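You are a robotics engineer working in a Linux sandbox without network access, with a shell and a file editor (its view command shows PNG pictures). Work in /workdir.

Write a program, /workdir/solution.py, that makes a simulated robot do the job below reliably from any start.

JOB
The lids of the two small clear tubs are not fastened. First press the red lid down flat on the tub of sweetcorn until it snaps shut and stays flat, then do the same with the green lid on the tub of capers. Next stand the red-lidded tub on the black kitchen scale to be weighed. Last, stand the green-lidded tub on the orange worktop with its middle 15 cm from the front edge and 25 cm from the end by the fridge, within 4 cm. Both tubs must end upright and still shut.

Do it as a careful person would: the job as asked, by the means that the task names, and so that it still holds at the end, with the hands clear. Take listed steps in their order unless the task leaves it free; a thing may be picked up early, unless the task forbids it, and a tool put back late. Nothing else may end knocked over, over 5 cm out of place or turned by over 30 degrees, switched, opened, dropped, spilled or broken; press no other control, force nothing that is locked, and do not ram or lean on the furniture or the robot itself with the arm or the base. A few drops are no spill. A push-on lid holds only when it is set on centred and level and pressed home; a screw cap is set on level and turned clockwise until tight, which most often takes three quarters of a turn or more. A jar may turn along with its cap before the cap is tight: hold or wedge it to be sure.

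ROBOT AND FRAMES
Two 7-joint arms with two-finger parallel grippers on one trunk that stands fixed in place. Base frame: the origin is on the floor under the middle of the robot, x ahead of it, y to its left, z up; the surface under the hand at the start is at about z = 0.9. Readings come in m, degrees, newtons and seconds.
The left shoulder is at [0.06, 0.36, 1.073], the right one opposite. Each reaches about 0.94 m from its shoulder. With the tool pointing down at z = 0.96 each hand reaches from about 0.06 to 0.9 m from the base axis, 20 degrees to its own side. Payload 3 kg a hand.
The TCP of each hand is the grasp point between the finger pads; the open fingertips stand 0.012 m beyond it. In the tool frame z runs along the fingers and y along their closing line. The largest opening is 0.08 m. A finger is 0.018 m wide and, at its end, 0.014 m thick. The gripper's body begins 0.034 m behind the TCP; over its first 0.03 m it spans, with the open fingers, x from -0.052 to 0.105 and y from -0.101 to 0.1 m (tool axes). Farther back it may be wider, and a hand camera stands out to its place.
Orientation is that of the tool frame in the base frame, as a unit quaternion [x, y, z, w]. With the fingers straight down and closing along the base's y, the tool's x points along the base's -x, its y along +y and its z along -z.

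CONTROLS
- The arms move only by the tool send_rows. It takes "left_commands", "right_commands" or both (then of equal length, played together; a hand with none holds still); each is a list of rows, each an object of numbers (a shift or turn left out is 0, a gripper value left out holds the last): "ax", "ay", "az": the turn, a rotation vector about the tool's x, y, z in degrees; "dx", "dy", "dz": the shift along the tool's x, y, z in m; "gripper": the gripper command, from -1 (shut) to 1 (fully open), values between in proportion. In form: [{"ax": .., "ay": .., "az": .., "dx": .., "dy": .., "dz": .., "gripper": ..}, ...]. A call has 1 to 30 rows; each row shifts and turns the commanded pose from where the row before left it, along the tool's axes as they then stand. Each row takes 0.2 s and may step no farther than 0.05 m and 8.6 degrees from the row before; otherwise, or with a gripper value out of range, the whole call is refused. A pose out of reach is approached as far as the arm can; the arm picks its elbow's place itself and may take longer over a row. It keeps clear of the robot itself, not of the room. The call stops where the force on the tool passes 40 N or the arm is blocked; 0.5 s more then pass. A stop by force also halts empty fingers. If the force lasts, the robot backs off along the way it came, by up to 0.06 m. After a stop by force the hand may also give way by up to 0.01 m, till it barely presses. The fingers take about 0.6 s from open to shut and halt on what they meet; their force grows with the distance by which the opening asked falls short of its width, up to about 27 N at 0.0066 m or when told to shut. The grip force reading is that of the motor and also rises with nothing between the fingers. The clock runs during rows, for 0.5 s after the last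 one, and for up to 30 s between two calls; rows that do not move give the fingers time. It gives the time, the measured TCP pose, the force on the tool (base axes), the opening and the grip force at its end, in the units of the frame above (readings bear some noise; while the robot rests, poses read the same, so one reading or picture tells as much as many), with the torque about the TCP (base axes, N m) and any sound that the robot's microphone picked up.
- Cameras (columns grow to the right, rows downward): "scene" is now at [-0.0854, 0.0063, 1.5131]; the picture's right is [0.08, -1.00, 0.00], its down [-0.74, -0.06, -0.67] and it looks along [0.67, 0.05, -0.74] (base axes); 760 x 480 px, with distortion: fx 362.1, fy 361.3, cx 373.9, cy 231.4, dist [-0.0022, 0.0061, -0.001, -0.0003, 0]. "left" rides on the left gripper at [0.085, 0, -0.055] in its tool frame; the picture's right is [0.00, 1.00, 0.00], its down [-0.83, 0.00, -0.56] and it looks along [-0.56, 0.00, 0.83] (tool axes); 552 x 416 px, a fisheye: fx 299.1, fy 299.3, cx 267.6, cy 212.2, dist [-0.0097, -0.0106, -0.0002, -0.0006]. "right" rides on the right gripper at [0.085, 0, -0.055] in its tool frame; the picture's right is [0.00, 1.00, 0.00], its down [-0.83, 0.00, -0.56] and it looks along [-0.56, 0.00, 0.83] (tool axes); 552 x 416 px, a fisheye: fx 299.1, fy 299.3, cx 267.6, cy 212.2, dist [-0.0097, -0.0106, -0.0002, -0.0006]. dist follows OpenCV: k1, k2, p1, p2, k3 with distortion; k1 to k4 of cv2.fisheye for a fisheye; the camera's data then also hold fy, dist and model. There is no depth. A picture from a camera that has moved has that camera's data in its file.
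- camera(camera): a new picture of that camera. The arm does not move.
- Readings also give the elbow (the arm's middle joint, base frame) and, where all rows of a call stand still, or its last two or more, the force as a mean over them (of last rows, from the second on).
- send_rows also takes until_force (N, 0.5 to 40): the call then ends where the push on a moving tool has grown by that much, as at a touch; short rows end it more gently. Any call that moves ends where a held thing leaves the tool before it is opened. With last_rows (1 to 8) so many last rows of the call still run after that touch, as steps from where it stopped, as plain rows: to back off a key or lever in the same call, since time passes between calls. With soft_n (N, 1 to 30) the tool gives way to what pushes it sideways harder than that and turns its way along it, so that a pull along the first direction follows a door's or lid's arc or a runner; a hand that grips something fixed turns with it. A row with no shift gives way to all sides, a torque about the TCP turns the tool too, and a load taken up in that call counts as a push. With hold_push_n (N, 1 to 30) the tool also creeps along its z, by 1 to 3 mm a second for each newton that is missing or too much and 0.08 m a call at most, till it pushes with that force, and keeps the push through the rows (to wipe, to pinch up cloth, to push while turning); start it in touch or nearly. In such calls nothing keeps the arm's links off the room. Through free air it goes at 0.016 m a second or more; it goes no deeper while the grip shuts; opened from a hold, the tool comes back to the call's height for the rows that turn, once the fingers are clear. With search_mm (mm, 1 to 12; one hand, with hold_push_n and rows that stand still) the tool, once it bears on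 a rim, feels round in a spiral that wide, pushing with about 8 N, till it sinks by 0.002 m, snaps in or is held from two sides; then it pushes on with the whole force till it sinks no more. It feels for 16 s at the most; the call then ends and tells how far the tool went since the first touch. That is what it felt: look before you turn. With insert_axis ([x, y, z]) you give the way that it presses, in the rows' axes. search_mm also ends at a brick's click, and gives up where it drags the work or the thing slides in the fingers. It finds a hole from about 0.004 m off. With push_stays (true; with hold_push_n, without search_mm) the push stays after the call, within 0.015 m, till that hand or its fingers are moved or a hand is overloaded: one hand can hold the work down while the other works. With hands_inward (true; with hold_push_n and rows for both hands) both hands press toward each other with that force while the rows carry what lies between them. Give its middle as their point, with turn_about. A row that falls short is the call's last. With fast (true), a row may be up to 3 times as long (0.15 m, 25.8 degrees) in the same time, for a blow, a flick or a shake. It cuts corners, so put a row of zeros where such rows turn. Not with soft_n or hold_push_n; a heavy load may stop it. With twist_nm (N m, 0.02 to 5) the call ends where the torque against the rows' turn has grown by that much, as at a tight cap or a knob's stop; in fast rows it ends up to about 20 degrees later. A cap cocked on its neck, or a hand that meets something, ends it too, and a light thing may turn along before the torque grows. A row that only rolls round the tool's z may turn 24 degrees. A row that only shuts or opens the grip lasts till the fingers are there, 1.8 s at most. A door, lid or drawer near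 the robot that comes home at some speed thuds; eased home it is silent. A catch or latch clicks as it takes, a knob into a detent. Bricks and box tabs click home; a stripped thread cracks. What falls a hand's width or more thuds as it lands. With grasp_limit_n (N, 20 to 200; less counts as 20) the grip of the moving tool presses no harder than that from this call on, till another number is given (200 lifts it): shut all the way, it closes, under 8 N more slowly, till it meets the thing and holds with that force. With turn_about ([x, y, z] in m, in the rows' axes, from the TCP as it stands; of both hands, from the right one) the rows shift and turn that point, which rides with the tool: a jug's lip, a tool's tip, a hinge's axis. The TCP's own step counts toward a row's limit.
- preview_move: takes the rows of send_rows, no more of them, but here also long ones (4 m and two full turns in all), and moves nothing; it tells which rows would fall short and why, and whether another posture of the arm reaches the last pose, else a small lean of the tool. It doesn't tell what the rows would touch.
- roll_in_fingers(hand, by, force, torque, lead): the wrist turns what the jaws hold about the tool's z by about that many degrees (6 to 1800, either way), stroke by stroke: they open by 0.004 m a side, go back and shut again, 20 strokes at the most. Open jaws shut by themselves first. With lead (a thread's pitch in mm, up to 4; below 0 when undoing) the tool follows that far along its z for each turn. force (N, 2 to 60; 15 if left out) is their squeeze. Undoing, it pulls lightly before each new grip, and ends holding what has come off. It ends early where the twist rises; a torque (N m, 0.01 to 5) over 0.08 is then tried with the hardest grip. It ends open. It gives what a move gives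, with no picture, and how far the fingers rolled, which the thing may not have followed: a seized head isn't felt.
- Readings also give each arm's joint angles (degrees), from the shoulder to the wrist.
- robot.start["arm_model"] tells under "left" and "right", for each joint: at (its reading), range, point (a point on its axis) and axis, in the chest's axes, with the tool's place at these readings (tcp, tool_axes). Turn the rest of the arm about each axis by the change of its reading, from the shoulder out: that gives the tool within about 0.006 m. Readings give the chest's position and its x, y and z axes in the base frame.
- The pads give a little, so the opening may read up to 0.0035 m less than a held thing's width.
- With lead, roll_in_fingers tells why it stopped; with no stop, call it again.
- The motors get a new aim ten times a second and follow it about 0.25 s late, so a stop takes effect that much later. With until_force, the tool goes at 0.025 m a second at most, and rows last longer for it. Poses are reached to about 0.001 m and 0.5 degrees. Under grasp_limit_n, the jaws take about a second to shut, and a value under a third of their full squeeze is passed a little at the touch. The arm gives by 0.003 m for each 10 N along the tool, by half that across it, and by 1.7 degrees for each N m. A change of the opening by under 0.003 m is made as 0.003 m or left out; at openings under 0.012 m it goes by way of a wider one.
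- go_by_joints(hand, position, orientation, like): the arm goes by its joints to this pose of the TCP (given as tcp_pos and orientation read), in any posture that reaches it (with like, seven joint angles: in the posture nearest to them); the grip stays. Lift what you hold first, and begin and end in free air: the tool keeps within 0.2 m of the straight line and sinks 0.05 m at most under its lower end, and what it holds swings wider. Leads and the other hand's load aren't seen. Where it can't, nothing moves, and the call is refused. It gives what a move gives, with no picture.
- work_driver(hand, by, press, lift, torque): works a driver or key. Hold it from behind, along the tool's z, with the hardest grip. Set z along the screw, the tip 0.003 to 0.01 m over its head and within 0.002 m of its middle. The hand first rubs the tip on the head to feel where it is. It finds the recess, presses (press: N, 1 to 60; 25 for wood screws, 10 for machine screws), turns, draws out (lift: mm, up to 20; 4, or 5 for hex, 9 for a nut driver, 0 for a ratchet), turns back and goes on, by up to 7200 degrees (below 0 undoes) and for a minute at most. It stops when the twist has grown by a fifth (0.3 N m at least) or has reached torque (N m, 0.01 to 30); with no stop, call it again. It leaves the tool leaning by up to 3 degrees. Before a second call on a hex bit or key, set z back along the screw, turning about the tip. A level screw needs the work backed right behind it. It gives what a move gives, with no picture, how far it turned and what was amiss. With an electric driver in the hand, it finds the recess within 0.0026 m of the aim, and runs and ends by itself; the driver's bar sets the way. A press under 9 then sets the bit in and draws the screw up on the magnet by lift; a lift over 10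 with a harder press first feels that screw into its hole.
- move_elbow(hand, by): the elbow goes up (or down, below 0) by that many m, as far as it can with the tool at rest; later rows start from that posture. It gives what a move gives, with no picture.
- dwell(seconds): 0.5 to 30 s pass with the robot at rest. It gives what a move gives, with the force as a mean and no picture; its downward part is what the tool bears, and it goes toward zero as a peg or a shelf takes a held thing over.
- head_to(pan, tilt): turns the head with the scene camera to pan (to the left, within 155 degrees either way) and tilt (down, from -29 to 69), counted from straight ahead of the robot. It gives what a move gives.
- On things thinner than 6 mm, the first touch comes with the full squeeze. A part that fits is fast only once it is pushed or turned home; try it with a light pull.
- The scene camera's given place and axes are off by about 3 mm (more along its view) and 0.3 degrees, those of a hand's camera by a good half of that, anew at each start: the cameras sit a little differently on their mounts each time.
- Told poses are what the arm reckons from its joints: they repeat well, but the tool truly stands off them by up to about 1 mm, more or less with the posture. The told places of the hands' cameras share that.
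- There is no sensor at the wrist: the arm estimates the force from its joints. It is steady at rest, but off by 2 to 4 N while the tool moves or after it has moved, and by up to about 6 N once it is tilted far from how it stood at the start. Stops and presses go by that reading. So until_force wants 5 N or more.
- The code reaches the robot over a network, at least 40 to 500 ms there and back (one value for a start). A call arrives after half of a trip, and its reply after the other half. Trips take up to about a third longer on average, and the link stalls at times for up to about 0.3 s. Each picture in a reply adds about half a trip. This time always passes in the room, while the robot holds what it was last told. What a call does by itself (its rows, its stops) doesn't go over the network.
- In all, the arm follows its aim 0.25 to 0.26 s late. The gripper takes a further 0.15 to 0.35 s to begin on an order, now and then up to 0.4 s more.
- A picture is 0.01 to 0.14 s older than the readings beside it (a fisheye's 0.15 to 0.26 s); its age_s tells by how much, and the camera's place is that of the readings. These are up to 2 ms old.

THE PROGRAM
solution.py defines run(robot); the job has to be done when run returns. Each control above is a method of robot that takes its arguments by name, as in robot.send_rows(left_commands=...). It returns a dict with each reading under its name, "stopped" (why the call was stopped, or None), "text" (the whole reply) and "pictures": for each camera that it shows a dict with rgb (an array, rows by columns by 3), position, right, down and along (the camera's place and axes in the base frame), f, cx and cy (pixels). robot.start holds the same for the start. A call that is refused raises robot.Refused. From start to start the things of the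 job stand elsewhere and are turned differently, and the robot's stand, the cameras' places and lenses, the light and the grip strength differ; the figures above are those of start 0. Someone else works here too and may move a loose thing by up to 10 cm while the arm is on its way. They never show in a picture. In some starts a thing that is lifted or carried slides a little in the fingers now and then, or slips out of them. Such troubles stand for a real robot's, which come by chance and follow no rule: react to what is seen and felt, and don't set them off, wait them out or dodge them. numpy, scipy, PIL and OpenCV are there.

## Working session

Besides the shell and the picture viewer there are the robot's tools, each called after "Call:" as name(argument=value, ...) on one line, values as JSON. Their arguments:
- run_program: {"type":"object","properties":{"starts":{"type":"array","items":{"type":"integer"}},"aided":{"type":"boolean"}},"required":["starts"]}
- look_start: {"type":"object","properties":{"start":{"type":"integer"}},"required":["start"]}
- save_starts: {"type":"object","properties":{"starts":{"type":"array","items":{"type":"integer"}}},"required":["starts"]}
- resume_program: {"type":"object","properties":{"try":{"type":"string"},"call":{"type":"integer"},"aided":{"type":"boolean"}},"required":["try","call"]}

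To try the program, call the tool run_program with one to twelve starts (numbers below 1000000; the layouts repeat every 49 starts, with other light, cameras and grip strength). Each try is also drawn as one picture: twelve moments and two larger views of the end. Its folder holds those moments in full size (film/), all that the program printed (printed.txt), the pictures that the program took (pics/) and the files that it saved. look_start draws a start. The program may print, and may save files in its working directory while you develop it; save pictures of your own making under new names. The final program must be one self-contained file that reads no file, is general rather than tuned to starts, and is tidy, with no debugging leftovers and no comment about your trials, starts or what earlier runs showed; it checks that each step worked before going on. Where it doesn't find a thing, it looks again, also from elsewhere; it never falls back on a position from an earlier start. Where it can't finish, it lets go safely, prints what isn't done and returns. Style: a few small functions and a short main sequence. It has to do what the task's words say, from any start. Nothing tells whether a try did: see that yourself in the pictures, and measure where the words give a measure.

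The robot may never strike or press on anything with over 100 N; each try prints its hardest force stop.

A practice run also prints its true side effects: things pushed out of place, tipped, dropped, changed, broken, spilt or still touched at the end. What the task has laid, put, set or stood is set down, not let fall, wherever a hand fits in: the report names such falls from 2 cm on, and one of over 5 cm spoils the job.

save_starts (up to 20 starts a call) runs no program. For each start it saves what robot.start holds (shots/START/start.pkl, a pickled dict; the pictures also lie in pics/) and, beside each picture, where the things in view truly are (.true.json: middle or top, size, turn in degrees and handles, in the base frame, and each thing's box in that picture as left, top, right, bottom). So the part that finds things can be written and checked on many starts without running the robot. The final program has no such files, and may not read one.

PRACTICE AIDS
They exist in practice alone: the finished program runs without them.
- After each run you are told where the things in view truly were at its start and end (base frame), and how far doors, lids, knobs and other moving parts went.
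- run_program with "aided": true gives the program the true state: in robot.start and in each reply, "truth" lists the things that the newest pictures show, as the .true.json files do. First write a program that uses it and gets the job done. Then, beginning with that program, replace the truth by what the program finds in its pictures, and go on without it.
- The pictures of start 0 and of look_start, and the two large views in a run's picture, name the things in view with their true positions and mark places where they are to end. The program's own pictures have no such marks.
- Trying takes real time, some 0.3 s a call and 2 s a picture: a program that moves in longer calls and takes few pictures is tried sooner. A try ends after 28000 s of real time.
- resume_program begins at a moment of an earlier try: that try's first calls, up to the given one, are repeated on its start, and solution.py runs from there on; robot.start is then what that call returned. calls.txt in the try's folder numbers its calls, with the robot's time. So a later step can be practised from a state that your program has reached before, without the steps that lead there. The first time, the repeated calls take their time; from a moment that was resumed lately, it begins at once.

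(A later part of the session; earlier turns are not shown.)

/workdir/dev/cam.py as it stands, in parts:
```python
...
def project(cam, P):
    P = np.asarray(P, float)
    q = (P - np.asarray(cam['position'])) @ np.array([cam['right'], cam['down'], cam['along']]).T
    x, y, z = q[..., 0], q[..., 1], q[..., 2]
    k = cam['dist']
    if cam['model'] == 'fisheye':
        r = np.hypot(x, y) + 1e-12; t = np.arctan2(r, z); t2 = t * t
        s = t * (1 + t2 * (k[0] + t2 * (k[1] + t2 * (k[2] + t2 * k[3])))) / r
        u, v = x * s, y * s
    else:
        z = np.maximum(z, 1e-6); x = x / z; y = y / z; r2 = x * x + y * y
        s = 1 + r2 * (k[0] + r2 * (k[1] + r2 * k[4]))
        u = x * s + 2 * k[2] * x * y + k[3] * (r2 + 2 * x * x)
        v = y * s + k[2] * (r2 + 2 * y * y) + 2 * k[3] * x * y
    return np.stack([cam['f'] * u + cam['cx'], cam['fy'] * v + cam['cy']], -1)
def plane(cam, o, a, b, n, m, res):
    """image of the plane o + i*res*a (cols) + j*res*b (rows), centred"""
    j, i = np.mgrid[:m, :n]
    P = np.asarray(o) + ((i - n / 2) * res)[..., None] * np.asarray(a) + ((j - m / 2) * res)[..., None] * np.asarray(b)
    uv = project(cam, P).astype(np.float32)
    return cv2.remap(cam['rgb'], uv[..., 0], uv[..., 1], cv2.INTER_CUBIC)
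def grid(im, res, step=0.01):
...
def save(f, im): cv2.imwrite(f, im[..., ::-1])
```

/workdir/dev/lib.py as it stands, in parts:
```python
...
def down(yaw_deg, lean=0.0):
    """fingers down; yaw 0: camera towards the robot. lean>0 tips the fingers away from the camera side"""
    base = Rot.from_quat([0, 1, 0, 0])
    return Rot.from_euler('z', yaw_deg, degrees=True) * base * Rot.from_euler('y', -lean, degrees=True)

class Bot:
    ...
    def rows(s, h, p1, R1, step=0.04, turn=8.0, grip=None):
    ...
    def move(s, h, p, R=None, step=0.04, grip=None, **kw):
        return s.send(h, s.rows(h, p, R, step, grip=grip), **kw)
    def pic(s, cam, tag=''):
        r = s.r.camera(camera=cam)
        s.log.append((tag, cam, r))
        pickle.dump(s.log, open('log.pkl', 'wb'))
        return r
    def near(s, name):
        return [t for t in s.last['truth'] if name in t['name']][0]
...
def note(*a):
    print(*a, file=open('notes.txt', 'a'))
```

```bash
cd /workdir; d=$(ls -d runs/* | tail -1); echo $d; cut -c1-260 $d/notes.txt
```

```text
runs/005_start0
r [532.3, -186.1, 997.3] F=[-1, 0, 0] gap=80.0 gf=0  cap [532, -110, 922] y-90 t0 | lid [532, -110, 943] y-89 t0
["right joints allow a turn about the tool's z of: [180.0, -140.0]"]
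r [531.6, -185.2, 923.8] F=[-1, 2, 0] gap=80.0 gf=0  cap [532, -110, 922] y-90 t0 | lid [532, -110, 943] y-89 t0
station -0.045
r [532.1, -155.0, 923.1] F=[-1, 1, -1] gap=80.0 gf=0  cap [532, -110, 922] y-90 t0 | lid [532, -110, 943] y-89 t0
r [532.2, -155.1, 923.6] F=[-1, 0, 2] gap=39.6 gf=16  cap [532, -109, 923] y-90 t0 | lid [532, -109, 944] y-90 t0
r [532.2, -155.1, 923.6] F=[-1, 0, 2] gap=39.6 gf=16  cap [532, -109, 923] y-90 t0 | lid [532, -109, 944] y-90 t0
r [532.1, -155.0, 922.8] F=[-1, 1, 0] gap=79.6 gf=0  cap [532, -110, 922] y-90 t0 | lid [532, -110, 943] y-90 t0
station -0.037
r [532.0, -147.2, 923.5] F=[-2, 2, 0] gap=79.6 gf=0  cap [532, -110, 922] y-90 t0 | lid [532, -110, 943] y-90 t0
r [532.1, -147.2, 923.7] F=[-2, 2, 0] gap=48.4 gf=16  cap [531, -105, 922] y-97 t0 | lid [531, -105, 943] y-97 t0
r [532.1, -147.2, 923.7] F=[-2, 2, 1] gap=48.4 gf=16  cap [531, -105, 922] y-97 t0 | lid [531, -105, 943] y-97 t0
r [532.1, -147.2, 923.7] F=[-2, 2, 1] gap=80.0 gf=0  cap [530, -105, 922] y-98 t0 | lid [530, -105, 943] y-98 t0
station -0.03
r [529.7, -134.7, 922.7] F=[-2, 1, 0] gap=80.0 gf=0  cap [530, -105, 922] y-98 t0 | lid [530, -105, 943] y-98 t0
r [529.9, -134.9, 922.7] F=[-2, 2, 0] gap=60.4 gf=16  cap [532, -105, 922] y-97 t0 | lid [532, -105, 943] y-97 t0
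r [530.0, -134.9, 922.7] F=[-2, 1, 0] gap=60.4 gf=16  cap [532, -105, 922] y-97 t0 | lid [532, -105, 943] y-97 t0
r [530.0, -134.9, 922.7] F=[-2, 1, 0] gap=79.6 gf=0  cap [532, -105, 922] y-97 t0 | lid [532, -105, 943] y-97 t0
station -0.02
r [532.4, -124.4, 922.7] F=[-1, 1, 0] gap=79.6 gf=0  cap [532, -105, 922] y-97 t0 | lid [532, -105, 943] y-97 t0
r [532.3, -124.8, 922.8] F=[-1, 1, 0] gap=61.6 gf=16  cap [533, -104, 922] y-95 t0 | lid [533, -104, 943] y-95 t0
r [532.3, -124.8, 922.9] F=[-1, 1, 0] gap=61.6 gf=16  cap [533, -104, 922] y-95 t0 | lid [533, -104, 944] y-95 t0
r [532.4, -124.8, 922.9] F=[-1, 1, 0] gap=79.6 gf=0  cap [534, -104, 922] y-96 t0 | lid [534, -104, 943] y-96 t0
station 0
r [533.3, -103.7, 923.2] F=[-1, 1, 0] gap=79.6 gf=0  cap [534, -104, 922] y-96 t0 | lid [534, -104, 943] y-96 t0
r [533.4, -103.8, 923.2] F=[-1, 1, 0] gap=62.0 gf=16  cap [533, -105, 922] y-95 t0 | lid [533, -105, 943] y-95 t0
r [533.4, -103.8, 923.2] F=[-1, 1, 0] gap=62.0 gf=16  cap [533, -105, 922] y-95 t0 | lid [533, -105, 943] y-95 t0
r [533.4, -103.9, 923.3] F=[-1, 1, 0] gap=80.0 gf=0  cap [533, -105, 922] y-95 t0 | lid [533, -105, 943] y-95 t0
press body
r [533.9, -103.9, 918.3] F=[-1, 2, 2] gap=80.0 gf=0 ['stopped in row 6 (right hand): the force on the tool changed'] cap [532, -105, 922] y-95 t0 | lid [532, -105, 943] y-95 t0
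r [532.4, -105.5, 922.6] F=[-1, 2, 0] gap=80.0 gf=0  cap [533, -105, 922] y-95 t0 | lid [533, -105, 943] y-95 t0
rise
r [533.4, -105.3, 927.1] F=[0, 1, 0] gap=80.0 gf=0  cap [533, -105, 922] y-95 t0 | lid [533, -105, 943] y-95 t0
r [532.8, -104.5, 930.2] F=[0, 1, -2] gap=80.0 gf=0  cap [532, -105, 923] y-95 t0 | lid [533, -105, 944] y-95 t0
r [532.7, -104.8, 932.7] F=[0, 2, -1] gap=80.0 gf=0  cap [532, -105, 925] y-96 t0 | lid [532, -105, 946] y-96 t0
r [533.4, -105.2, 935.5] F=[0, 2, -1] gap=80.0 gf=0  cap [533, -105, 928] y-95 t0 | lid [533, -105, 949] y-95 t0
r [533.3, -105.1, 939.8] F=[0, 2, -2] gap=80.0 gf=0  cap [533, -105, 932] y-95 t0 | lid [533, -106, 954] y-95 t0
r [532.7, -105.1, 945.2] F=[0, 2, -1] gap=80.0 gf=0  cap [532, -105, 938] y-96 t0 | lid [532, -105, 959] y-96 t0
r [533.1, -105.1, 923.2] F=[0, 2, 1] gap=80.0 gf=0  cap [533, -106, 922] y-96 t0 | lid [533, -106, 943] y-95 t0
r [533.5, -186.1, 923.6] F=[-1, 3, -1] gap=80.0 gf=0  cap [533, -106, 922] y-96 t0 | lid [533, -106, 943] y-95 t0
lid level
r [532.8, -185.6, 944.8] F=[-1, 0, -2] gap=80.0 gf=0  cap [533, -106, 922] y-96 t0 | lid [533, -106, 943] y-95 t0
r [533.1, -165.9, 944.4] F=[-2, -1, -1] gap=80.0 gf=0  cap [533, -106, 922] y-96 t0 | lid [533, -106, 943] y-95 t0
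r [532.6, -155.9, 945.7] F=[-2, 0, 0] gap=80.0 gf=0  cap [533, -106, 922] y-96 t0 | lid [533, -106, 943] y-95 t0
r [532.6, -146.2, 944.8] F=[-1, 0, 0] gap=80.0 gf=0  cap [533, -106, 922] y-96 t0 | lid [533, -106, 943] y-95 t0
r [533.4, -136.5, 945.0] F=[0, 0, 0] gap=80.0 gf=0  cap [534, -103, 922] y-97 t0 | lid [534, -103, 943] y-97 t0
r [533.0, -125.7, 944.9] F=[0, 1, 0] gap=80.0 gf=0  cap [536, -96, 922] y-101 t0 | lid [536, -96, 943] y-100 t0
r [533.4, -186.5, 945.0] F=[-1, 2, 0] gap=80.0 gf=0  cap [536, -96, 922] y-101 t0 | lid [536, -96, 943] y-100 t0
r [532.6, -186.1, 1049.6] F=[-2, 1, -2] gap=80.0 gf=0  cap [536, -96, 922] y-101 t0 | lid [536, -96, 943] y-100 t0
```

```bash
cd /workdir; cat > dev/e4.py <<'E'
def run(robot):
    b = Bot(robot); h = 'right'
    b.focus = np.array([0.532, -0.11])
    c = np.array([0.532, -0.110, 0])
    P = lambda a, z: c + [0, a, z]
    for lean in (0, 10, 15, 20, 30):
        for x, y in ((0.868, 0.04),):
            u = np.array([x - 0.06, y - 0.36]); u /= np.linalg.norm(u)
            R = down(np.degrees(np.arctan2(u[1], u[0])), lean)
            out = []
            for r in np.arange(0.78, 0.91, 0.01):
                p = [0.06 + r * u[0], 0.36 + r * u[1], 0.95]
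                t = robot.preview_move(left_commands=b.rows('left', p, R))
                out.append(t['text'])
                if out[-1] != out[0] and 'short' in out[-1]: break
            note('lean', lean, 'r', round(r, 3), out[-1], '| first:', out[0], list(t))
    b.move(h, P(-0.075, 1.0), down(90), grip=1)
    for lean in (10, 15, 20):
        R = down(90, lean)
        b.move(h, P(-0.08, 0.97), R)
        b.move(h, P(-0.08, 0.926), R, step=0.01, until_force=6)
        for a in (-0.025, -0.015, 0):
            note('lean', lean, 'station', a)
            b.move(h, P(a, 0.926), R, step=0.005)
            b.move(h, P(a, 0.914), R, step=0.001, until_force=5)
            b.move(h, P(a, 0.926), R)
            if a == -0.025: b.pic('scene', f'{lean}')
            c[:2] = b.near('capers')['centre'][:2]
        note('rise')
        b.move(h, P(-0.015, 0.926), R, step=0.005)
        for z in (0.928, 0.932):
            b.move(h, P(-0.015, z), R, step=0.002)
        b.move(h, P(-0.015, 0.926), R, step=0.002)
        b.move(h, P(-0.08, 0.926), R, step=0.01)
        c[:2] = b.near('capers')['centre'][:2]
    b.move(h, P(-0.08, 1.05), down(90))
E
cat dev/lib.py dev/e4.py > solution.py
```

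```text
(no output)
```

Call:
resume_program(try="runs/004_start0", call=56, aided=true)

```text
start 0: the program ran to its end; ended at 183 s after 98 calls; force stops 0; side effects: none; picture: runs/006_start0/film.png
truly, at the start (base frame, m): sweetcorn tub middle [0.505, 0.09, 0.922], turned 1.0 degrees; capers tub middle [0.53, -0.12, 0.922], turned -90.0 degrees; kitchen scale pan top [0.768, 0.04, 0.918], turned -90.0 degrees; left end of the worktop top [0.76, 0.22, 0.9], turned -90.0 degrees; lid middle [0.527, -0.127, 0.952], turned -89.0 degrees; gherkin piece middle [0.672, -0.294, 0.927], turned 126.0 degrees; gherkin piece middle [0.684, -0.287, 0.931], turned 54.0 degrees; gherkin piece middle [0.679, -0.309, 0.929], turned -108.0 degrees; slice of bread middle [0.709, 0.259, 0.913]; gherkin piece middle [0.697, -0.288, 0.93], turned 23.0 degrees; gherkin piece middle [0.689, -0.3, 0.928], turned -69.0 degrees; gherkin piece middle [0.668, -0.321, 0.922], turned -56.0 degrees; lid middle [0.512, 0.087, 0.952], turned 2.0 degrees; gherkin piece middle [0.674, -0.309, 0.919], turned -96.0 degrees; side plate middle [0.71, 0.26, 0.91], turned -90.0 degrees; gherkin piece middle [0.677, -0.329, 0.929], turned -19.0 degrees
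truly, at the end (base frame, m): sweetcorn tub middle [0.494, 0.095, 0.922], turned 1.0 degrees; capers tub middle [0.54, -0.111, 0.922], turned -89.0 degrees; kitchen scale pan top [0.768, 0.04, 0.918], turned -90.0 degrees; left end of the worktop top [0.76, 0.22, 0.9], turned -90.0 degrees; lid middle [0.54, -0.111, 0.943], turned -88.0 degrees; gherkin piece middle [0.663, -0.299, 0.927], turned 34.0 degrees; gherkin piece middle [0.672, -0.294, 0.927], turned 126.0 degrees; gherkin piece middle [0.684, -0.287, 0.931], turned 54.0 degrees; gherkin piece middle [0.681, -0.283, 0.92], turned 53.0 degrees; gherkin piece middle [0.664, -0.308, 0.92], turned -87.0 degrees; gherkin piece middle [0.679, -0.309, 0.929], turned -108.0 degrees; gherkin piece middle [0.697, -0.288, 0.93], turned 23.0 degrees; gherkin piece middle [0.682, -0.299, 0.92], turned -79.0 degrees; gherkin piece middle [0.689, -0.3, 0.928], turned -69.0 degrees; gherkin piece middle [0.691, -0.286, 0.918], turned 106.0 degrees; gherkin piece middle [0.674, -0.309, 0.919], turned -96.0 degrees
truly, parts that move: kitchen scale tare button slides from 0 (shut) to 2 (open) mm: -0 at the start, -0 to -0 on the way, -0 at the end
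```

```bash
cd /workdir; d=$(ls -d runs/* | tail -1); echo $d; sed 's/stopped in row \([0-9]*\) (right hand): the force on the tool chang[ed]*/STOP/' $d/notes.txt | cut -c1-420
```

```text
runs/006_start0
lean 0 r 0.81 left hand would fall short: row 12 (row 12: the arm is stretched; short by 0.009 m and 0.0 degrees; no clear posture reaches the last pose from here; it does with the tool turned by [12.0, -28.0, 0.0] degrees about the base axes) | first: every row is in reach ['stopped', 'text', 'left hand would fall short', 'truth', 'pictures']
lean 10 r 0.85 left hand would fall short: row 12 (row 12: the arm is stretched; short by 0.014 m and 1.0 degrees; no clear posture reaches the last pose from here; it does with the tool turned by [-11.0, -28.0, 0.0] degrees about the base axes) | first: every row is in reach ['stopped', 'text', 'left hand would fall short', 'truth', 'pictures']
lean 15 r 0.86 left hand would fall short: row 13 (row 13: the arm is stretched; short by 0.005 m and 0.0 degrees; no clear posture reaches the last pose from here; it does with the tool turned by [-11.0, -28.0, 0.0] degrees about the base axes) | first: every row is in reach ['stopped', 'text', 'left hand would fall short', 'truth', 'pictures']
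lean 20 r 0.88 left hand would fall short: row 13 (row 13: the arm is stretched; short by 0.011 m and 1.0 degrees; no clear posture reaches the last pose from here; it does with the tool turned by [-11.0, -28.0, 0.0] degrees about the base axes) | first: every row is in reach ['stopped', 'text', 'left hand would fall short', 'truth', 'pictures']
lean 30 r 0.9 every row is in reach | first: every row is in reach ['stopped', 'text', 'every row is in reach', 'truth', 'pictures']
r [532.0, -186.6, 997.4] F=[-2, 2, 1] gap=80.0 gf=0  cap [532, -110, 922] y-90 t0 | lid [532, -110, 943] y-89 t0
r [532.3, -190.1, 970.8] F=[0, 2, 2] gap=80.0 gf=0  cap [532, -110, 922] y-90 t0 | lid [532, -110, 943] y-89 t0
r [531.4, -190.5, 925.9] F=[0, 2, 0] gap=80.0 gf=0  cap [532, -110, 922] y-90 t0 | lid [532, -110, 943] y-89 t0
lean 10 station -0.025
r [533.1, -134.0, 925.6] F=[-2, 1, -2] gap=80.0 gf=0  cap [532, -110, 922] y-90 t0 | lid [532, -110, 943] y-89 t0
r [532.4, -135.4, 920.8] F=[-1, 2, -2] gap=80.0 gf=0 ['STOP'] cap [532, -110, 922] y-90 t0 | lid [532, -110, 943] y-89 t0
r [532.2, -134.8, 925.8] F=[0, 2, -2] gap=80.0 gf=0  cap [532, -110, 922] y-90 t0 | lid [532, -110, 943] y-89 t0
lean 10 station -0.015
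r [531.7, -125.1, 926.1] F=[-1, 1, -1] gap=80.0 gf=0  cap [532, -110, 922] y-90 t0 | lid [532, -110, 943] y-89 t0
r [531.8, -125.1, 920.7] F=[0, 1, 0] gap=80.0 gf=0 ['STOP'] cap [532, -110, 922] y-90 t0 | lid [532, -110, 943] y-89 t0
r [531.6, -125.3, 926.1] F=[-1, 1, -1] gap=80.0 gf=0  cap [532, -110, 922] y-90 t0 | lid [532, -110, 943] y-89 t0
lean 10 station 0
r [532.4, -109.6, 925.7] F=[-1, 0, 0] gap=80.0 gf=0  cap [532, -110, 922] y-90 t0 | lid [532, -110, 943] y-89 t0
r [532.5, -109.2, 921.0] F=[-1, 1, 0] gap=80.0 gf=0 ['STOP'] cap [532, -110, 922] y-90 t0 | lid [532, -110, 943] y-89 t0
r [531.9, -110.5, 925.7] F=[0, 1, -1] gap=80.0 gf=0  cap [532, -110, 922] y-90 t0 | lid [532, -110, 943] y-89 t0
rise
r [532.1, -124.5, 926.2] F=[-1, 2, 0] gap=80.0 gf=0  cap [532, -110, 922] y-90 t0 | lid [532, -110, 943] y-89 t0
r [532.1, -125.0, 928.2] F=[-1, 1, 0] gap=80.0 gf=0  cap [532, -110, 922] y-90 t0 | lid [532, -110, 943] y-89 t0
r [531.8, -125.2, 931.7] F=[-1, 1, -1] gap=80.0 gf=0  cap [533, -110, 924] y-89 t3 | lid [532, -110, 945] y-89 t3
r [532.1, -125.2, 926.0] F=[-1, 2, 1] gap=80.0 gf=0  cap [534, -110, 922] y-90 t0 | lid [534, -110, 943] y-89 t0
r [532.3, -189.4, 926.3] F=[-2, 2, 1] gap=80.0 gf=0  cap [534, -110, 922] y-90 t0 | lid [534, -110, 943] y-89 t0
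r [534.2, -190.5, 969.9] F=[0, 2, 0] gap=80.0 gf=0  cap [534, -110, 922] y-90 t0 | lid [534, -110, 943] y-89 t0
r [534.0, -190.9, 926.3] F=[-1, 1, 0] gap=80.0 gf=0  cap [534, -110, 922] y-90 t0 | lid [534, -110, 943] y-89 t0
lean 15 station -0.025
r [534.2, -133.6, 925.6] F=[-1, 2, -1] gap=80.0 gf=0  cap [534, -110, 922] y-90 t0 | lid [534, -110, 943] y-89 t0
r [534.6, -134.7, 922.7] F=[0, 2, -1] gap=80.0 gf=0 ['STOP'] cap [534, -110, 922] y-90 t0 | lid [534, -110, 943] y-89 t0
r [533.2, -134.9, 926.2] F=[0, 2, -2] gap=80.0 gf=0  cap [534, -110, 922] y-90 t0 | lid [534, -110, 943] y-89 t0
lean 15 station -0.015
r [533.8, -124.9, 926.1] F=[0, 0, -1] gap=80.0 gf=0  cap [534, -110, 922] y-90 t0 | lid [534, -110, 943] y-89 t0
r [534.8, -125.2, 922.7] F=[-1, 1, 0] gap=80.0 gf=0 ['STOP'] cap [534, -110, 922] y-90 t0 | lid [534, -110, 943] y-89 t0
r [533.7, -125.1, 925.8] F=[-1, 2, -2] gap=80.0 gf=0  cap [534, -110, 922] y-90 t0 | lid [534, -110, 943] y-89 t0
lean 15 station 0
r [533.8, -109.4, 926.3] F=[-1, 1, -1] gap=80.0 gf=0  cap [534, -110, 922] y-90 t0 | lid [534, -110, 943] y-89 t0
r [534.1, -109.7, 922.7] F=[-1, 0, 0] gap=80.0 gf=0 ['STOP'] cap [535, -110, 922] y-90 t0 | lid [535, -110, 943] y-89 t0
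r [534.0, -110.6, 926.1] F=[-1, 1, -1] gap=80.0 gf=0  cap [535, -110, 922] y-90 t0 | lid [535, -110, 943] y-89 t0
rise
r [535.3, -124.8, 925.8] F=[0, 0, -1] gap=80.0 gf=0  cap [535, -110, 922] y-90 t0 | lid [535, -110, 943] y-89 t0
r [534.8, -124.7, 927.8] F=[0, 0, -2] gap=80.0 gf=0  cap [535, -110, 922] y-90 t0 | lid [535, -110, 943] y-89 t0
r [534.8, -125.3, 932.7] F=[0, 1, -1] gap=80.0 gf=0  cap [536, -111, 924] y-90 t4 | lid [534, -111, 945] y-89 t4
r [534.7, -124.6, 926.0] F=[0, 1, 0] gap=80.0 gf=0  cap [537, -111, 922] y-90 t0 | lid [537, -111, 943] y-89 t0
r [535.6, -189.8, 926.4] F=[0, 2, 0] gap=80.0 gf=0  cap [537, -111, 922] y-90 t0 | lid [537, -111, 943] y-89 t0
r [537.0, -191.1, 970.1] F=[-1, 2, -2] gap=80.0 gf=0  cap [537, -111, 922] y-90 t0 | lid [537, -111, 943] y-89 t0
r [537.6, -191.1, 925.5] F=[-1, 1, 0] gap=80.0 gf=0  cap [537, -111, 922] y-90 t0 | lid [537, -111, 943] y-89 t0
lean 20 station -0.025
r [537.9, -136.3, 925.7] F=[-1, 0, -1] gap=80.0 gf=0  cap [537, -111, 922] y-90 t0 | lid [537, -111, 943] y-89 t0
r [537.7, -136.5, 924.8] F=[-1, 1, -1] gap=80.0 gf=0 ['STOP'] cap [537, -111, 922] y-90 t0 | lid [537, -111, 943] y-89 t0
r [536.5, -135.8, 925.7] F=[-1, 1, -1] gap=80.0 gf=0  cap [537, -111, 922] y-90 t0 | lid [537, -111, 943] y-89 t0
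lean 20 station -0.015
r [536.6, -125.8, 926.6] F=[-2, 1, -1] gap=80.0 gf=0  cap [537, -111, 922] y-90 t0 | lid [537, -111, 943] y-89 t0
r [537.6, -126.0, 924.9] F=[-2, 1, 0] gap=80.0 gf=0 ['STOP'] cap [537, -111, 922] y-90 t0 | lid [537, -111, 943] y-89 t0
r [536.2, -126.2, 925.9] F=[-1, 1, 0] gap=80.0 gf=0  cap [537, -111, 922] y-90 t0 | lid [537, -111, 943] y-90 t0
lean 20 station 0
r [537.2, -110.5, 926.2] F=[-1, 0, 0] gap=80.0 gf=0  cap [537, -111, 922] y-90 t0 | lid [537, -111, 943] y-90 t0
r [537.5, -110.6, 925.1] F=[-1, 1, 1] gap=80.0 gf=0 ['STOP'] cap [537, -111, 922] y-90 t0 | lid [537, -111, 943] y-89 t0
r [537.5, -110.5, 925.9] F=[0, 1, 0] gap=80.0 gf=0  cap [537, -111, 922] y-90 t0 | lid [537, -111, 943] y-89 t0
rise
r [536.9, -126.4, 926.0] F=[-1, 1, 0] gap=80.0 gf=0  cap [537, -111, 922] y-90 t0 | lid [537, -111, 943] y-89 t0
r [536.5, -126.4, 927.8] F=[-1, 0, -1] gap=80.0 gf=0  cap [537, -111, 923] y-90 t1 | lid [537, -111, 944] y-89 t1
r [537.5, -126.4, 932.1] F=[-1, 0, -1] gap=80.0 gf=0  cap [539, -111, 924] y-89 t4 | lid [537, -111, 945] y-89 t4
r [537.4, -125.1, 926.2] F=[-1, 1, 0] gap=80.0 gf=0  cap [540, -111, 922] y-89 t0 | lid [540, -111, 943] y-88 t0
r [536.4, -191.4, 926.0] F=[0, 2, -1] gap=80.0 gf=0  cap [540, -111, 922] y-89 t0 | lid [540, -111, 943] y-88 t0
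r [540.9, -191.9, 1049.8] F=[0, 1, 0] gap=80.0 gf=0  cap [540, -111, 922] y-89 t0 | lid [540, -111, 943] y-88 t0
```

```bash
cd /workdir; python3 - <<'E'
import sys; sys.path.insert(0,'dev')
from cam import *
out=[]
for s,c in ((0,'scene'),(14,'scene'),(28,'scene'),(1,'left')):
    d=pickle.load(open(f'shots/{s}/start.pkl','rb'))
    T={t['name']:t for t in json.load(open(f'shots/{s}/pics/000_scene.true.json'))['things']}
    o=np.array(T['kitchen scale pan']['top'])-[0.768,0.04,0.918]
    im=plane(d['pictures'][c],o+[0.6,0.25,0.9],[0,-1,0],[-1,0,0],800,700,0.001)
    im=grid(im,0.001,0.05)
    out.append(im)
save('dev/z.png',np.vstack([np.hstack(out[:2]),np.hstack(out[2:])]))
E
```

```text
(no output)
```

View /workdir/dev/z.png

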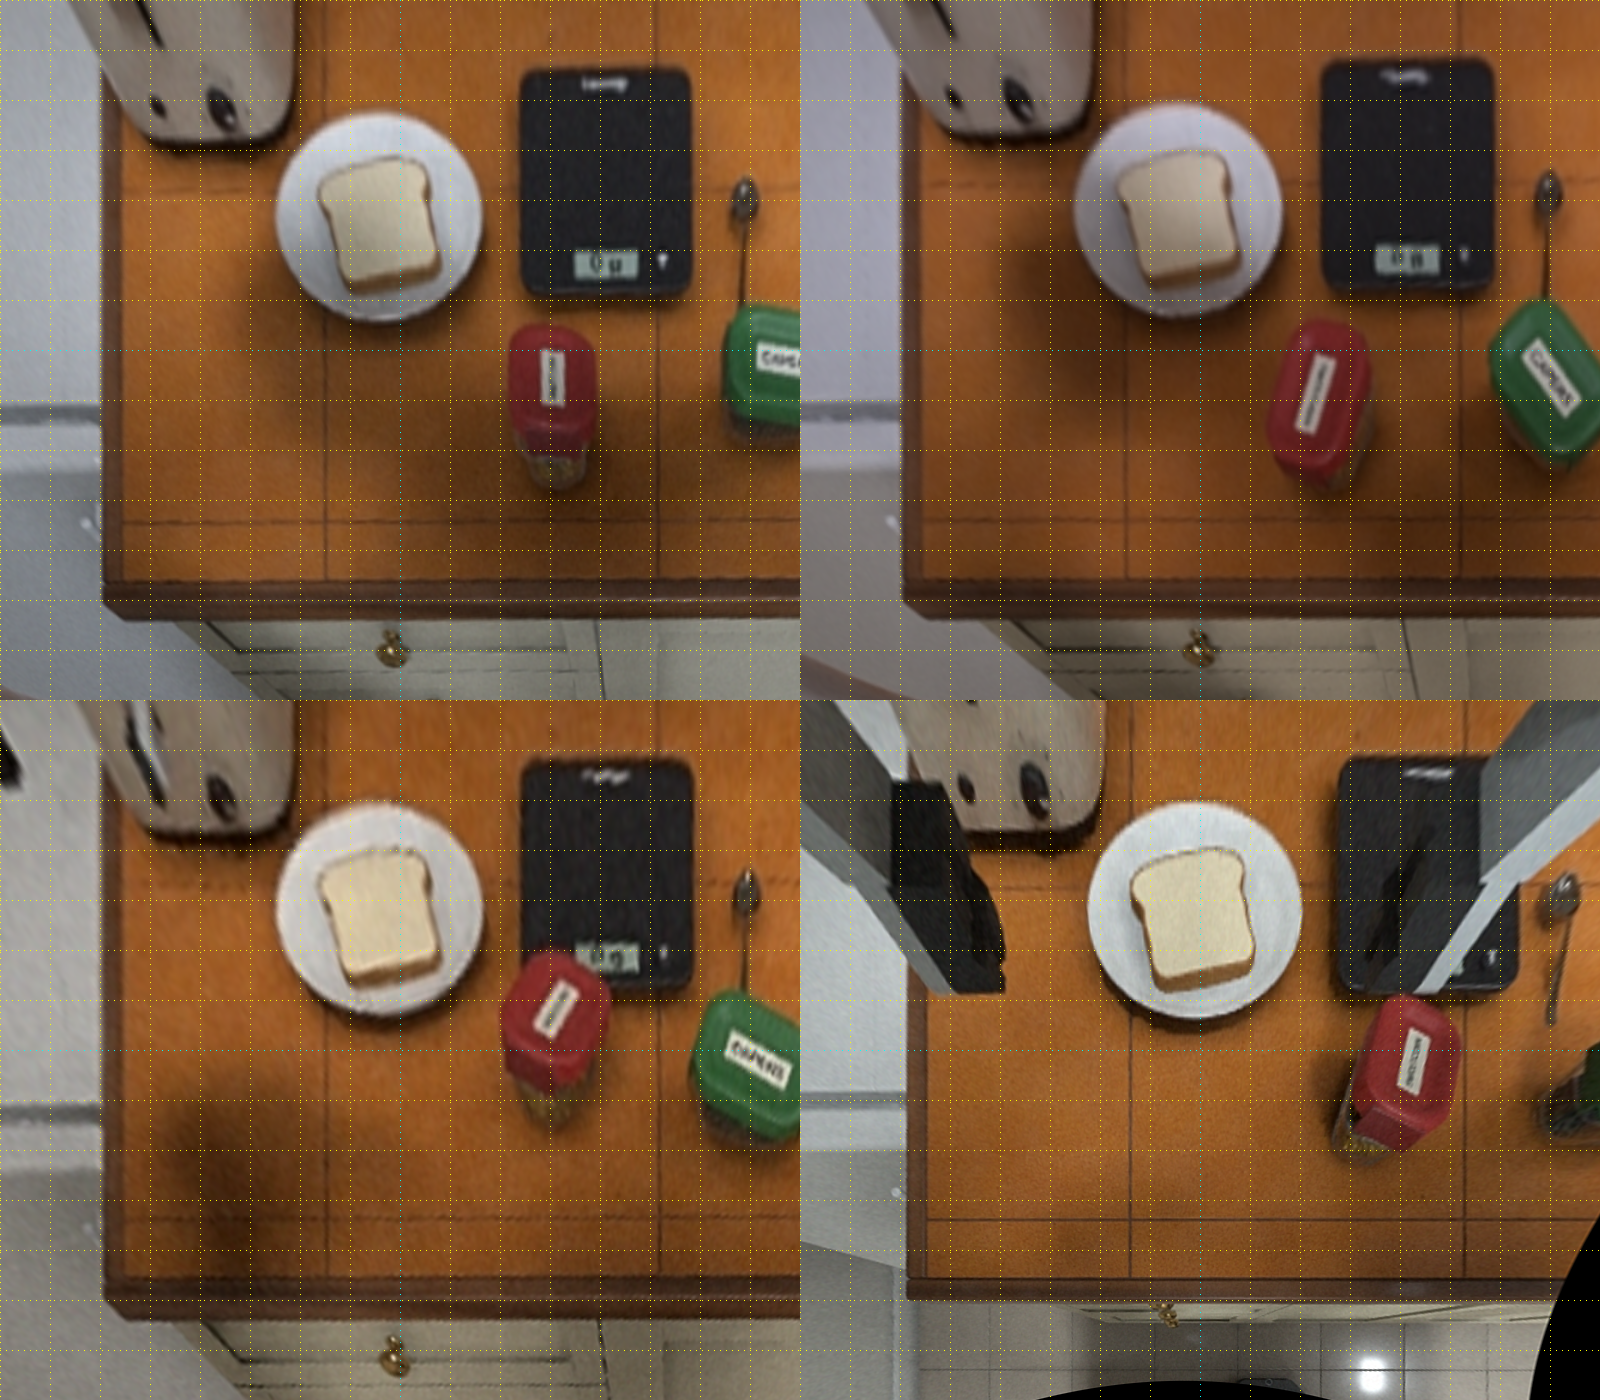

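```bash
cd /workdir; cat > dev/calib.py <<'E'
import sys; sys.path.insert(0,'dev')
from cam import *
from scipy.optimize import least_squares
import glob
def top_view(cam, z, middle, span, cell):
    t = np.arange(-span / 2, span / 2, cell)
    x, y = np.meshgrid(middle[0] + t, middle[1] + t)
    uv = project(cam, np.dstack([x, y, np.full_like(x, z)])).astype(np.float32)
    return cv2.remap(cv2.GaussianBlur(cam['rgb'],(0,0),0.7), uv[..., 0], uv[..., 1], cv2.INTER_LINEAR), np.dstack([x, y])
def lid_mask(rgb, colour):
    r, g, b = np.moveaxis(rgb.astype(np.float32), 2, 0)
    if colour == 'red':
        return (r - g > 0.25 * r + 2) & (g - b < 0.15 * (r - b))
    return (g - r > 0.12 * g + 2) & (g > b)
A = np.radians(np.arange(0, 360, 5)); D = np.array([np.cos(A), np.sin(A)])
def model(q):
    L, W, rx, ry, zb, zt, ins, tx, ty, tzb, tzt, lx, ly, lz = q
    a = np.radians(np.arange(0, 360, 7.5) + 3.75); c, s = np.cos(a), np.sin(a)
    ring = lambda i, z: np.c_[np.sign(c) * (L - rx) + (rx - i) * c, np.sign(s) * (W - ry) + (ry - i) * s, np.full(len(a), z)]
    tabs = [(i * tx, j * ty, z) for i in (-1, 1) for j in (-1, 1) for z in (tzb, tzt)]
    return np.vstack([ring(0, zb), ring(0, zt), ring(ins, 0.0085), tabs]), np.array([(i * lx, j * ly, lz) for i in (-1, 1) for j in (-1, 1)])
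Q0 = np.array([.056, .040, .028, .028, -.0085, .006, .003, .0575, .026, -.016, .005, .030, .010, .007])
def observe(cam, colour, near, span=0.24, cell=0.0005):
    rgb, xy = top_view(cam, 0.95, near, span, cell)
    m = cv2.morphologyEx(lid_mask(rgb, colour).astype(np.uint8), cv2.MORPH_OPEN, np.ones((3, 3), np.uint8))
    cs = cv2.findContours(m, cv2.RETR_EXTERNAL, cv2.CHAIN_APPROX_NONE)[0]
    c = max(cs, key=cv2.contourArea)
    inside = cv2.drawContours(np.zeros_like(m), [c], -1, 1, -1)
    grey = rgb.min(2)
    lo, hi = np.percentile(grey[inside > 0], [40, 96])
    w = ((grey > (lo + hi) / 2) & (inside > 0) & (m == 0)).astype(np.uint8)
    l = max(cv2.findContours(w, cv2.RETR_EXTERNAL, cv2.CHAIN_APPROX_NONE)[0], key=cv2.contourArea)
    P = lambda c: xy[c[:, 0, 1], c[:, 0, 0]]
    return dict(eye=np.array(cam['position']), h=[(P(c) @ D).max(0) + cell / 2, (P(l) @ D).max(0) + cell / 2], rgb=rgb, xy=xy, c=c, l=l, cell=cell)
def rot(p): return Rot.from_euler('z', p[3]) * Rot.from_rotvec([p[4], p[5], 0])
def cast(p, pts, eye):
    w = rot(p).apply(pts) + p[:3] - eye
    return eye[:2] + w[:, :2] * ((0.95 - eye[2]) / w[:, 2:])
def resid(p, M, o):
    return np.concatenate([(cast(p, m, o['eye']) @ D).max(0) - h for m, h in zip(M, o['h'])]) * 1000
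def fit(o, M, p0):
    return least_squares(resid, p0, args=(M, o), loss='soft_l1', f_scale=0.5, x_scale=[.001, .001, .003, .02, .05, .05])
def overlay(o, p, M):
    im = o['rgb'].copy()
    cv2.drawContours(im, [o['c'], o['l']], -1, (0, 255, 255), 1)
    for m in M:
        q = (cast(p, m, o['eye']) - o['xy'][0, 0]) / o['cell']
        cv2.polylines(im, [cv2.convexHull(np.round(q).astype(np.int32))], True, (255, 255, 0), 1)
    return im
if __name__ == '__main__':
    obs = []
    def add(cam, T, only=None):
        tubs = {('red' if 'sweet' in t['name'] else 'green'): t for t in T if t['name'].endswith(' tub')}
        for col, t in tubs.items():
            lid = [l for l in T if l['name'] == 'lid' and np.linalg.norm(np.subtract(l['centre'], t['centre'])[:2]) < 0.02]
            if not lid: continue
            lid = lid[0]; c = np.array(lid['centre'])
            uv = project(cam, c + np.array([[i, j, 0] for i in (-.065, .065) for j in (-.065, .065)]))
            if uv[:, 0].min() < 20 or uv[:, 0].max() > 530 or uv[:, 1].min() < 5 or uv[:, 1].max() > 285: continue
            o = observe(cam, col, c); o['true'] = lid; o['col'] = col
            obs.append(o)
    for f in glob.glob('shots/*/pics/000_[lr]*.true.json'):
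        d = pickle.load(open(f.split('/pics')[0] + '/start.pkl', 'rb'))
        add(d['pictures']['left' if 'left' in f else 'right'], json.load(open(f))['things'])
    for f in glob.glob('runs/*/log.pkl'):
        for t, c, r in pickle.load(open(f, 'rb')):
            if c != 'scene' and 'truth' in r and t in ('top', 'after', 'between', 'above', 'top2'): add(r['pictures'][c], r['truth'])
    print(len(obs))
    Q = Q0.copy()
    P = [np.r_[o['true']['centre'], np.radians(o['true']['yaw']), (.11, .17) if o['true']['tilt'] > 5 else (0, 0)] for o in obs]
    tilt = np.array([.11, .17])
    def poses(x): return [np.r_[p[:2] + x[16 + 3 * i:18 + 3 * i], p[2], p[3] + x[18 + 3 * i] * 10, x[14:16] * 10 if o['true']['tilt'] > 5 else (0, 0)] for i, (p, o) in enumerate(zip(P, obs))]
    def f(x):
        M = model(x[:14]); return np.concatenate([resid(p, M, o) for p, o in zip(poses(x), obs)] + [(x[:14] - Q0) * 1000, x[16:] * 1000])
    r = least_squares(f, np.r_[Q, tilt / 10, np.zeros(3 * len(obs))], loss='soft_l1', f_scale=0.5, x_scale=.001, max_nfev=25)
    print(np.round(r.x[:14], 4).tolist(), np.degrees(r.x[14:16] * 10)); M = model(r.x[:14]); ims = []
    for o, p in zip(obs, P):
        s = fit(o, M, np.r_[p[:2], .95, p[3], 0, 0]); e = s.x - p
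        print(o['col'], np.round(e[:3] * 1000, 1), np.round(np.degrees([e[3], *s.x[4:]]), 1), o['true']['tilt'], round(np.abs(s.fun).mean(), 2), round(np.linalg.norm(o['eye'] - p[:3]), 2))
        ims.append(overlay(o, s.x, M)[80:400, 80:400])
    ims = ims[-20:]
    save('dev/z.png', np.vstack([np.hstack(ims[i:i + 5]) for i in range(0, 20, 5)]))
E
time python3 dev/calib.py
```

```text
63
[0.0567, 0.0395, 0.0335, 0.0259, -0.0061, 0.0058, 0.0027, 0.0531, 0.0151, -0.0188, 0.005, 0.0296, 0.0097, 0.0062] [7.61272279 9.6143278 ]
green [-1.8  0.8  1.7] [-0.2  7.4 10.9] 12 0.35 0.28
green [-0.4 -1.6 -0.6] [-0.6  8.6 10.8] 12 0.29 0.28
red [-4.4  6.6 10.8] [-0.7  6.8 10.8] 12 0.69 0.34
green [-2.1 -0.6  2.4] [-0.6  6.8  9.8] 12 0.3 0.25
red [-1.8  3.8 -4.3] [-0.3  6.4  9.6] 12 0.41 0.45
green [-2.3  1.6 -1.6] [-0.6  6.3  9.6] 12 0.39 0.34
red [-1.1 -1.9 -1.2] [0.1 7.  8.8] 12 0.42 0.43
green [-2.9 -1.4 -1. ] [-1.6  6.5 10.8] 12 0.43 0.37
red [-0.4 -1.9  0.3] [-1.7  8.6  8.7] 12 0.4 0.38
green [-0.3 -0.8  0.2] [-0.4  6.8  9.8] 12 0.26 0.26
red [-1.8  0.7  3. ] [-1.4  6.  10.5] 12 0.39 0.32
green [-1.3 -1.5  0. ] [-0.4  6.9 10.9] 12 0.31 0.33
red [ 2.3  1.  -3.7] [-1.2  5.4 11.2] 12 0.51 0.34
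green [-0.3 -0.1  1.4] [-0.4  7.  11. ] 12 0.27 0.24
red [ 1.   0.9 -1.9] [0.1 6.5 9.7] 12 0.54 0.4
green [-0.3  0.1 -0.3] [0.2 6.3 8.8] 12 0.38 0.32
red [-0.2 -0.2  2. ] [-1.2  9.6  9.5] 12 0.53 0.37
green [-0.4 -1.6 -0.1] [-0.4  6.   9.6] 12 0.33 0.29
red [-1.2 -0.4 -0.3] [-2.   8.6  8.6] 12 0.41 0.33
green [-2.4 -0.9  1.2] [ 0.6  6.9 10.4] 12 0.39 0.39
red [-1.6 -2.1 -0.2] [-0.9  8.   9.1] 12 0.56 0.32
red [-1.3  0.5  0.3] [-0.3  6.7  9. ] 12 0.46 0.44
green [-3.3 -1.5  2.3] [-1.7  6.6 10.9] 12 0.37 0.36
red [-0.9  0.9  2.1] [-1.5  8.   8.7] 12 0.43 0.38
red [ 0.1 -0.4 -1.9] [-0.3  6.3  9.8] 12 0.37 0.38
green [ 0.4  0.1 -1.4] [-0.8  7.  10.5] 12 0.29 0.31
red [-2.1 -0.2  2.3] [-0.6  7.8  9.5] 12 0.36 0.33
green [-3.4 -0.7  1.9] [-0.7  8.6 10.1] 12 0.31 0.3
red [-0.5  3.3  0.9] [ 0.4  8.3 10.5] 12 0.52 0.41
green [-4.   0.8  0.5] [-0.7  7.5 10.1] 12 0.44 0.36
green [-3.7  0.1  2.3] [-1.3  7.1  9.9] 12 0.29 0.25
red [-2.3 -0.4 -4. ] [-0.1  6.6  9.7] 12 0.5 0.38
green [-2.3 -0.2 -2.4] [-0.4  6.7  8.9] 12 0.36 0.3
red [-2.6 -1.3  0.3] [-1.5 11.1  8.5] 12 0.49 0.35
green [-0.4 -1.8  1.4] [-0.5  8.1 10.1] 12 0.35 0.28
green [-0.9 -0.5  0.7] [-0.8  7.8 10.4] 12 0.32 0.31
red [-0.4 -0.9  0.1] [-1.3  8.6  9.3] 12 0.41 0.32
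red [-1.9 -0.6 -4.2] [-0.4  7.5 10.6] 12 0.33 0.36
green [-2.8 -0.6 -1.9] [-0.9  7.3  9.8] 12 0.37 0.3
red [ 1.9 -0.9  2.1] [-0.5  7.1  9.2] 12 0.44 0.33
red [-1.  -2.2 -4.5] [-0.8  8.1  9.4] 12 0.42 0.43
green [-2.6 -3.9  0.3] [-2.7  6.5 12. ] 12 0.51 0.34
red [ 0.1 -0.5 -1.4] [0.6 7.2 9.2] 12 0.41 0.37
green [-1.2  1.2 -0.2] [-0.7  7.9 10.2] 12 0.37 0.28
red [-0.2  0.7  3. ] [-1.3  9.1  8.1] 12 0.38 0.38
red [-4.9 -1.8  4.3] [ 1.4  7.1 10.5] 12 0.64 0.43
green [-3.   0.   2.6] [-0.2  7.3 10.7] 12 0.36 0.35
red [-6.9  3.2  4.7] [-3.3  7.7 11.9] 12 0.51 0.37
red [ 0.9  1.  -4.7] [0.6 7.4 8.7] 12 0.51 0.4
green [ 0.7  1.1 -5. ] [-0.5  8.1 10.2] 12 0.46 0.33
red [-0.6 -4.2  1.5] [-0.8  8.4  9.9] 12 0.4 0.38
red [ 3.3  0.  -8.2] [-2.4  8.1  8.7] 12 0.42 0.43
green [ 3.7 -2.2 -5.5] [-0.6  6.7  9.8] 12 0.49 0.32
red [-7.6  3.6 10.9] [-1.5  7.4 11.2] 12 1.07 0.42
red [ 0.2 -0.2 -4.1] [-0.7  6.6 10.5] 12 0.32 0.41
green [-0.3 -1.2 -2.6] [0.3 5.6 6.7] 12 0.42 0.33
red [ 1.7 -0.7 -0.3] [-0.2  6.6 10. ] 12 0.34 0.38
green [-1.2 -0.2  1.8] [-0.5  7.5 10.5] 12 0.27 0.26
red [ 5.   2.6 -4.9] [-6.   9.5  6.6] 12 0.87 0.46
green [-0.2 -1.4 -1.2] [-0.4  8.5 10.4] 12 0.31 0.36
red [0.3 2.1 0.2] [-1.2  7.4 11.4] 12 0.64 0.18
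red [0.1 2.2 0.2] [-1.2  7.4 11.3] 12 0.62 0.18
green [-0.7 -0.8  1.3] [-0.4  9.3 10.7] 12 0.36 0.17
real	0m20.598s
user	0m24.674s
sys	0m0.804s
```

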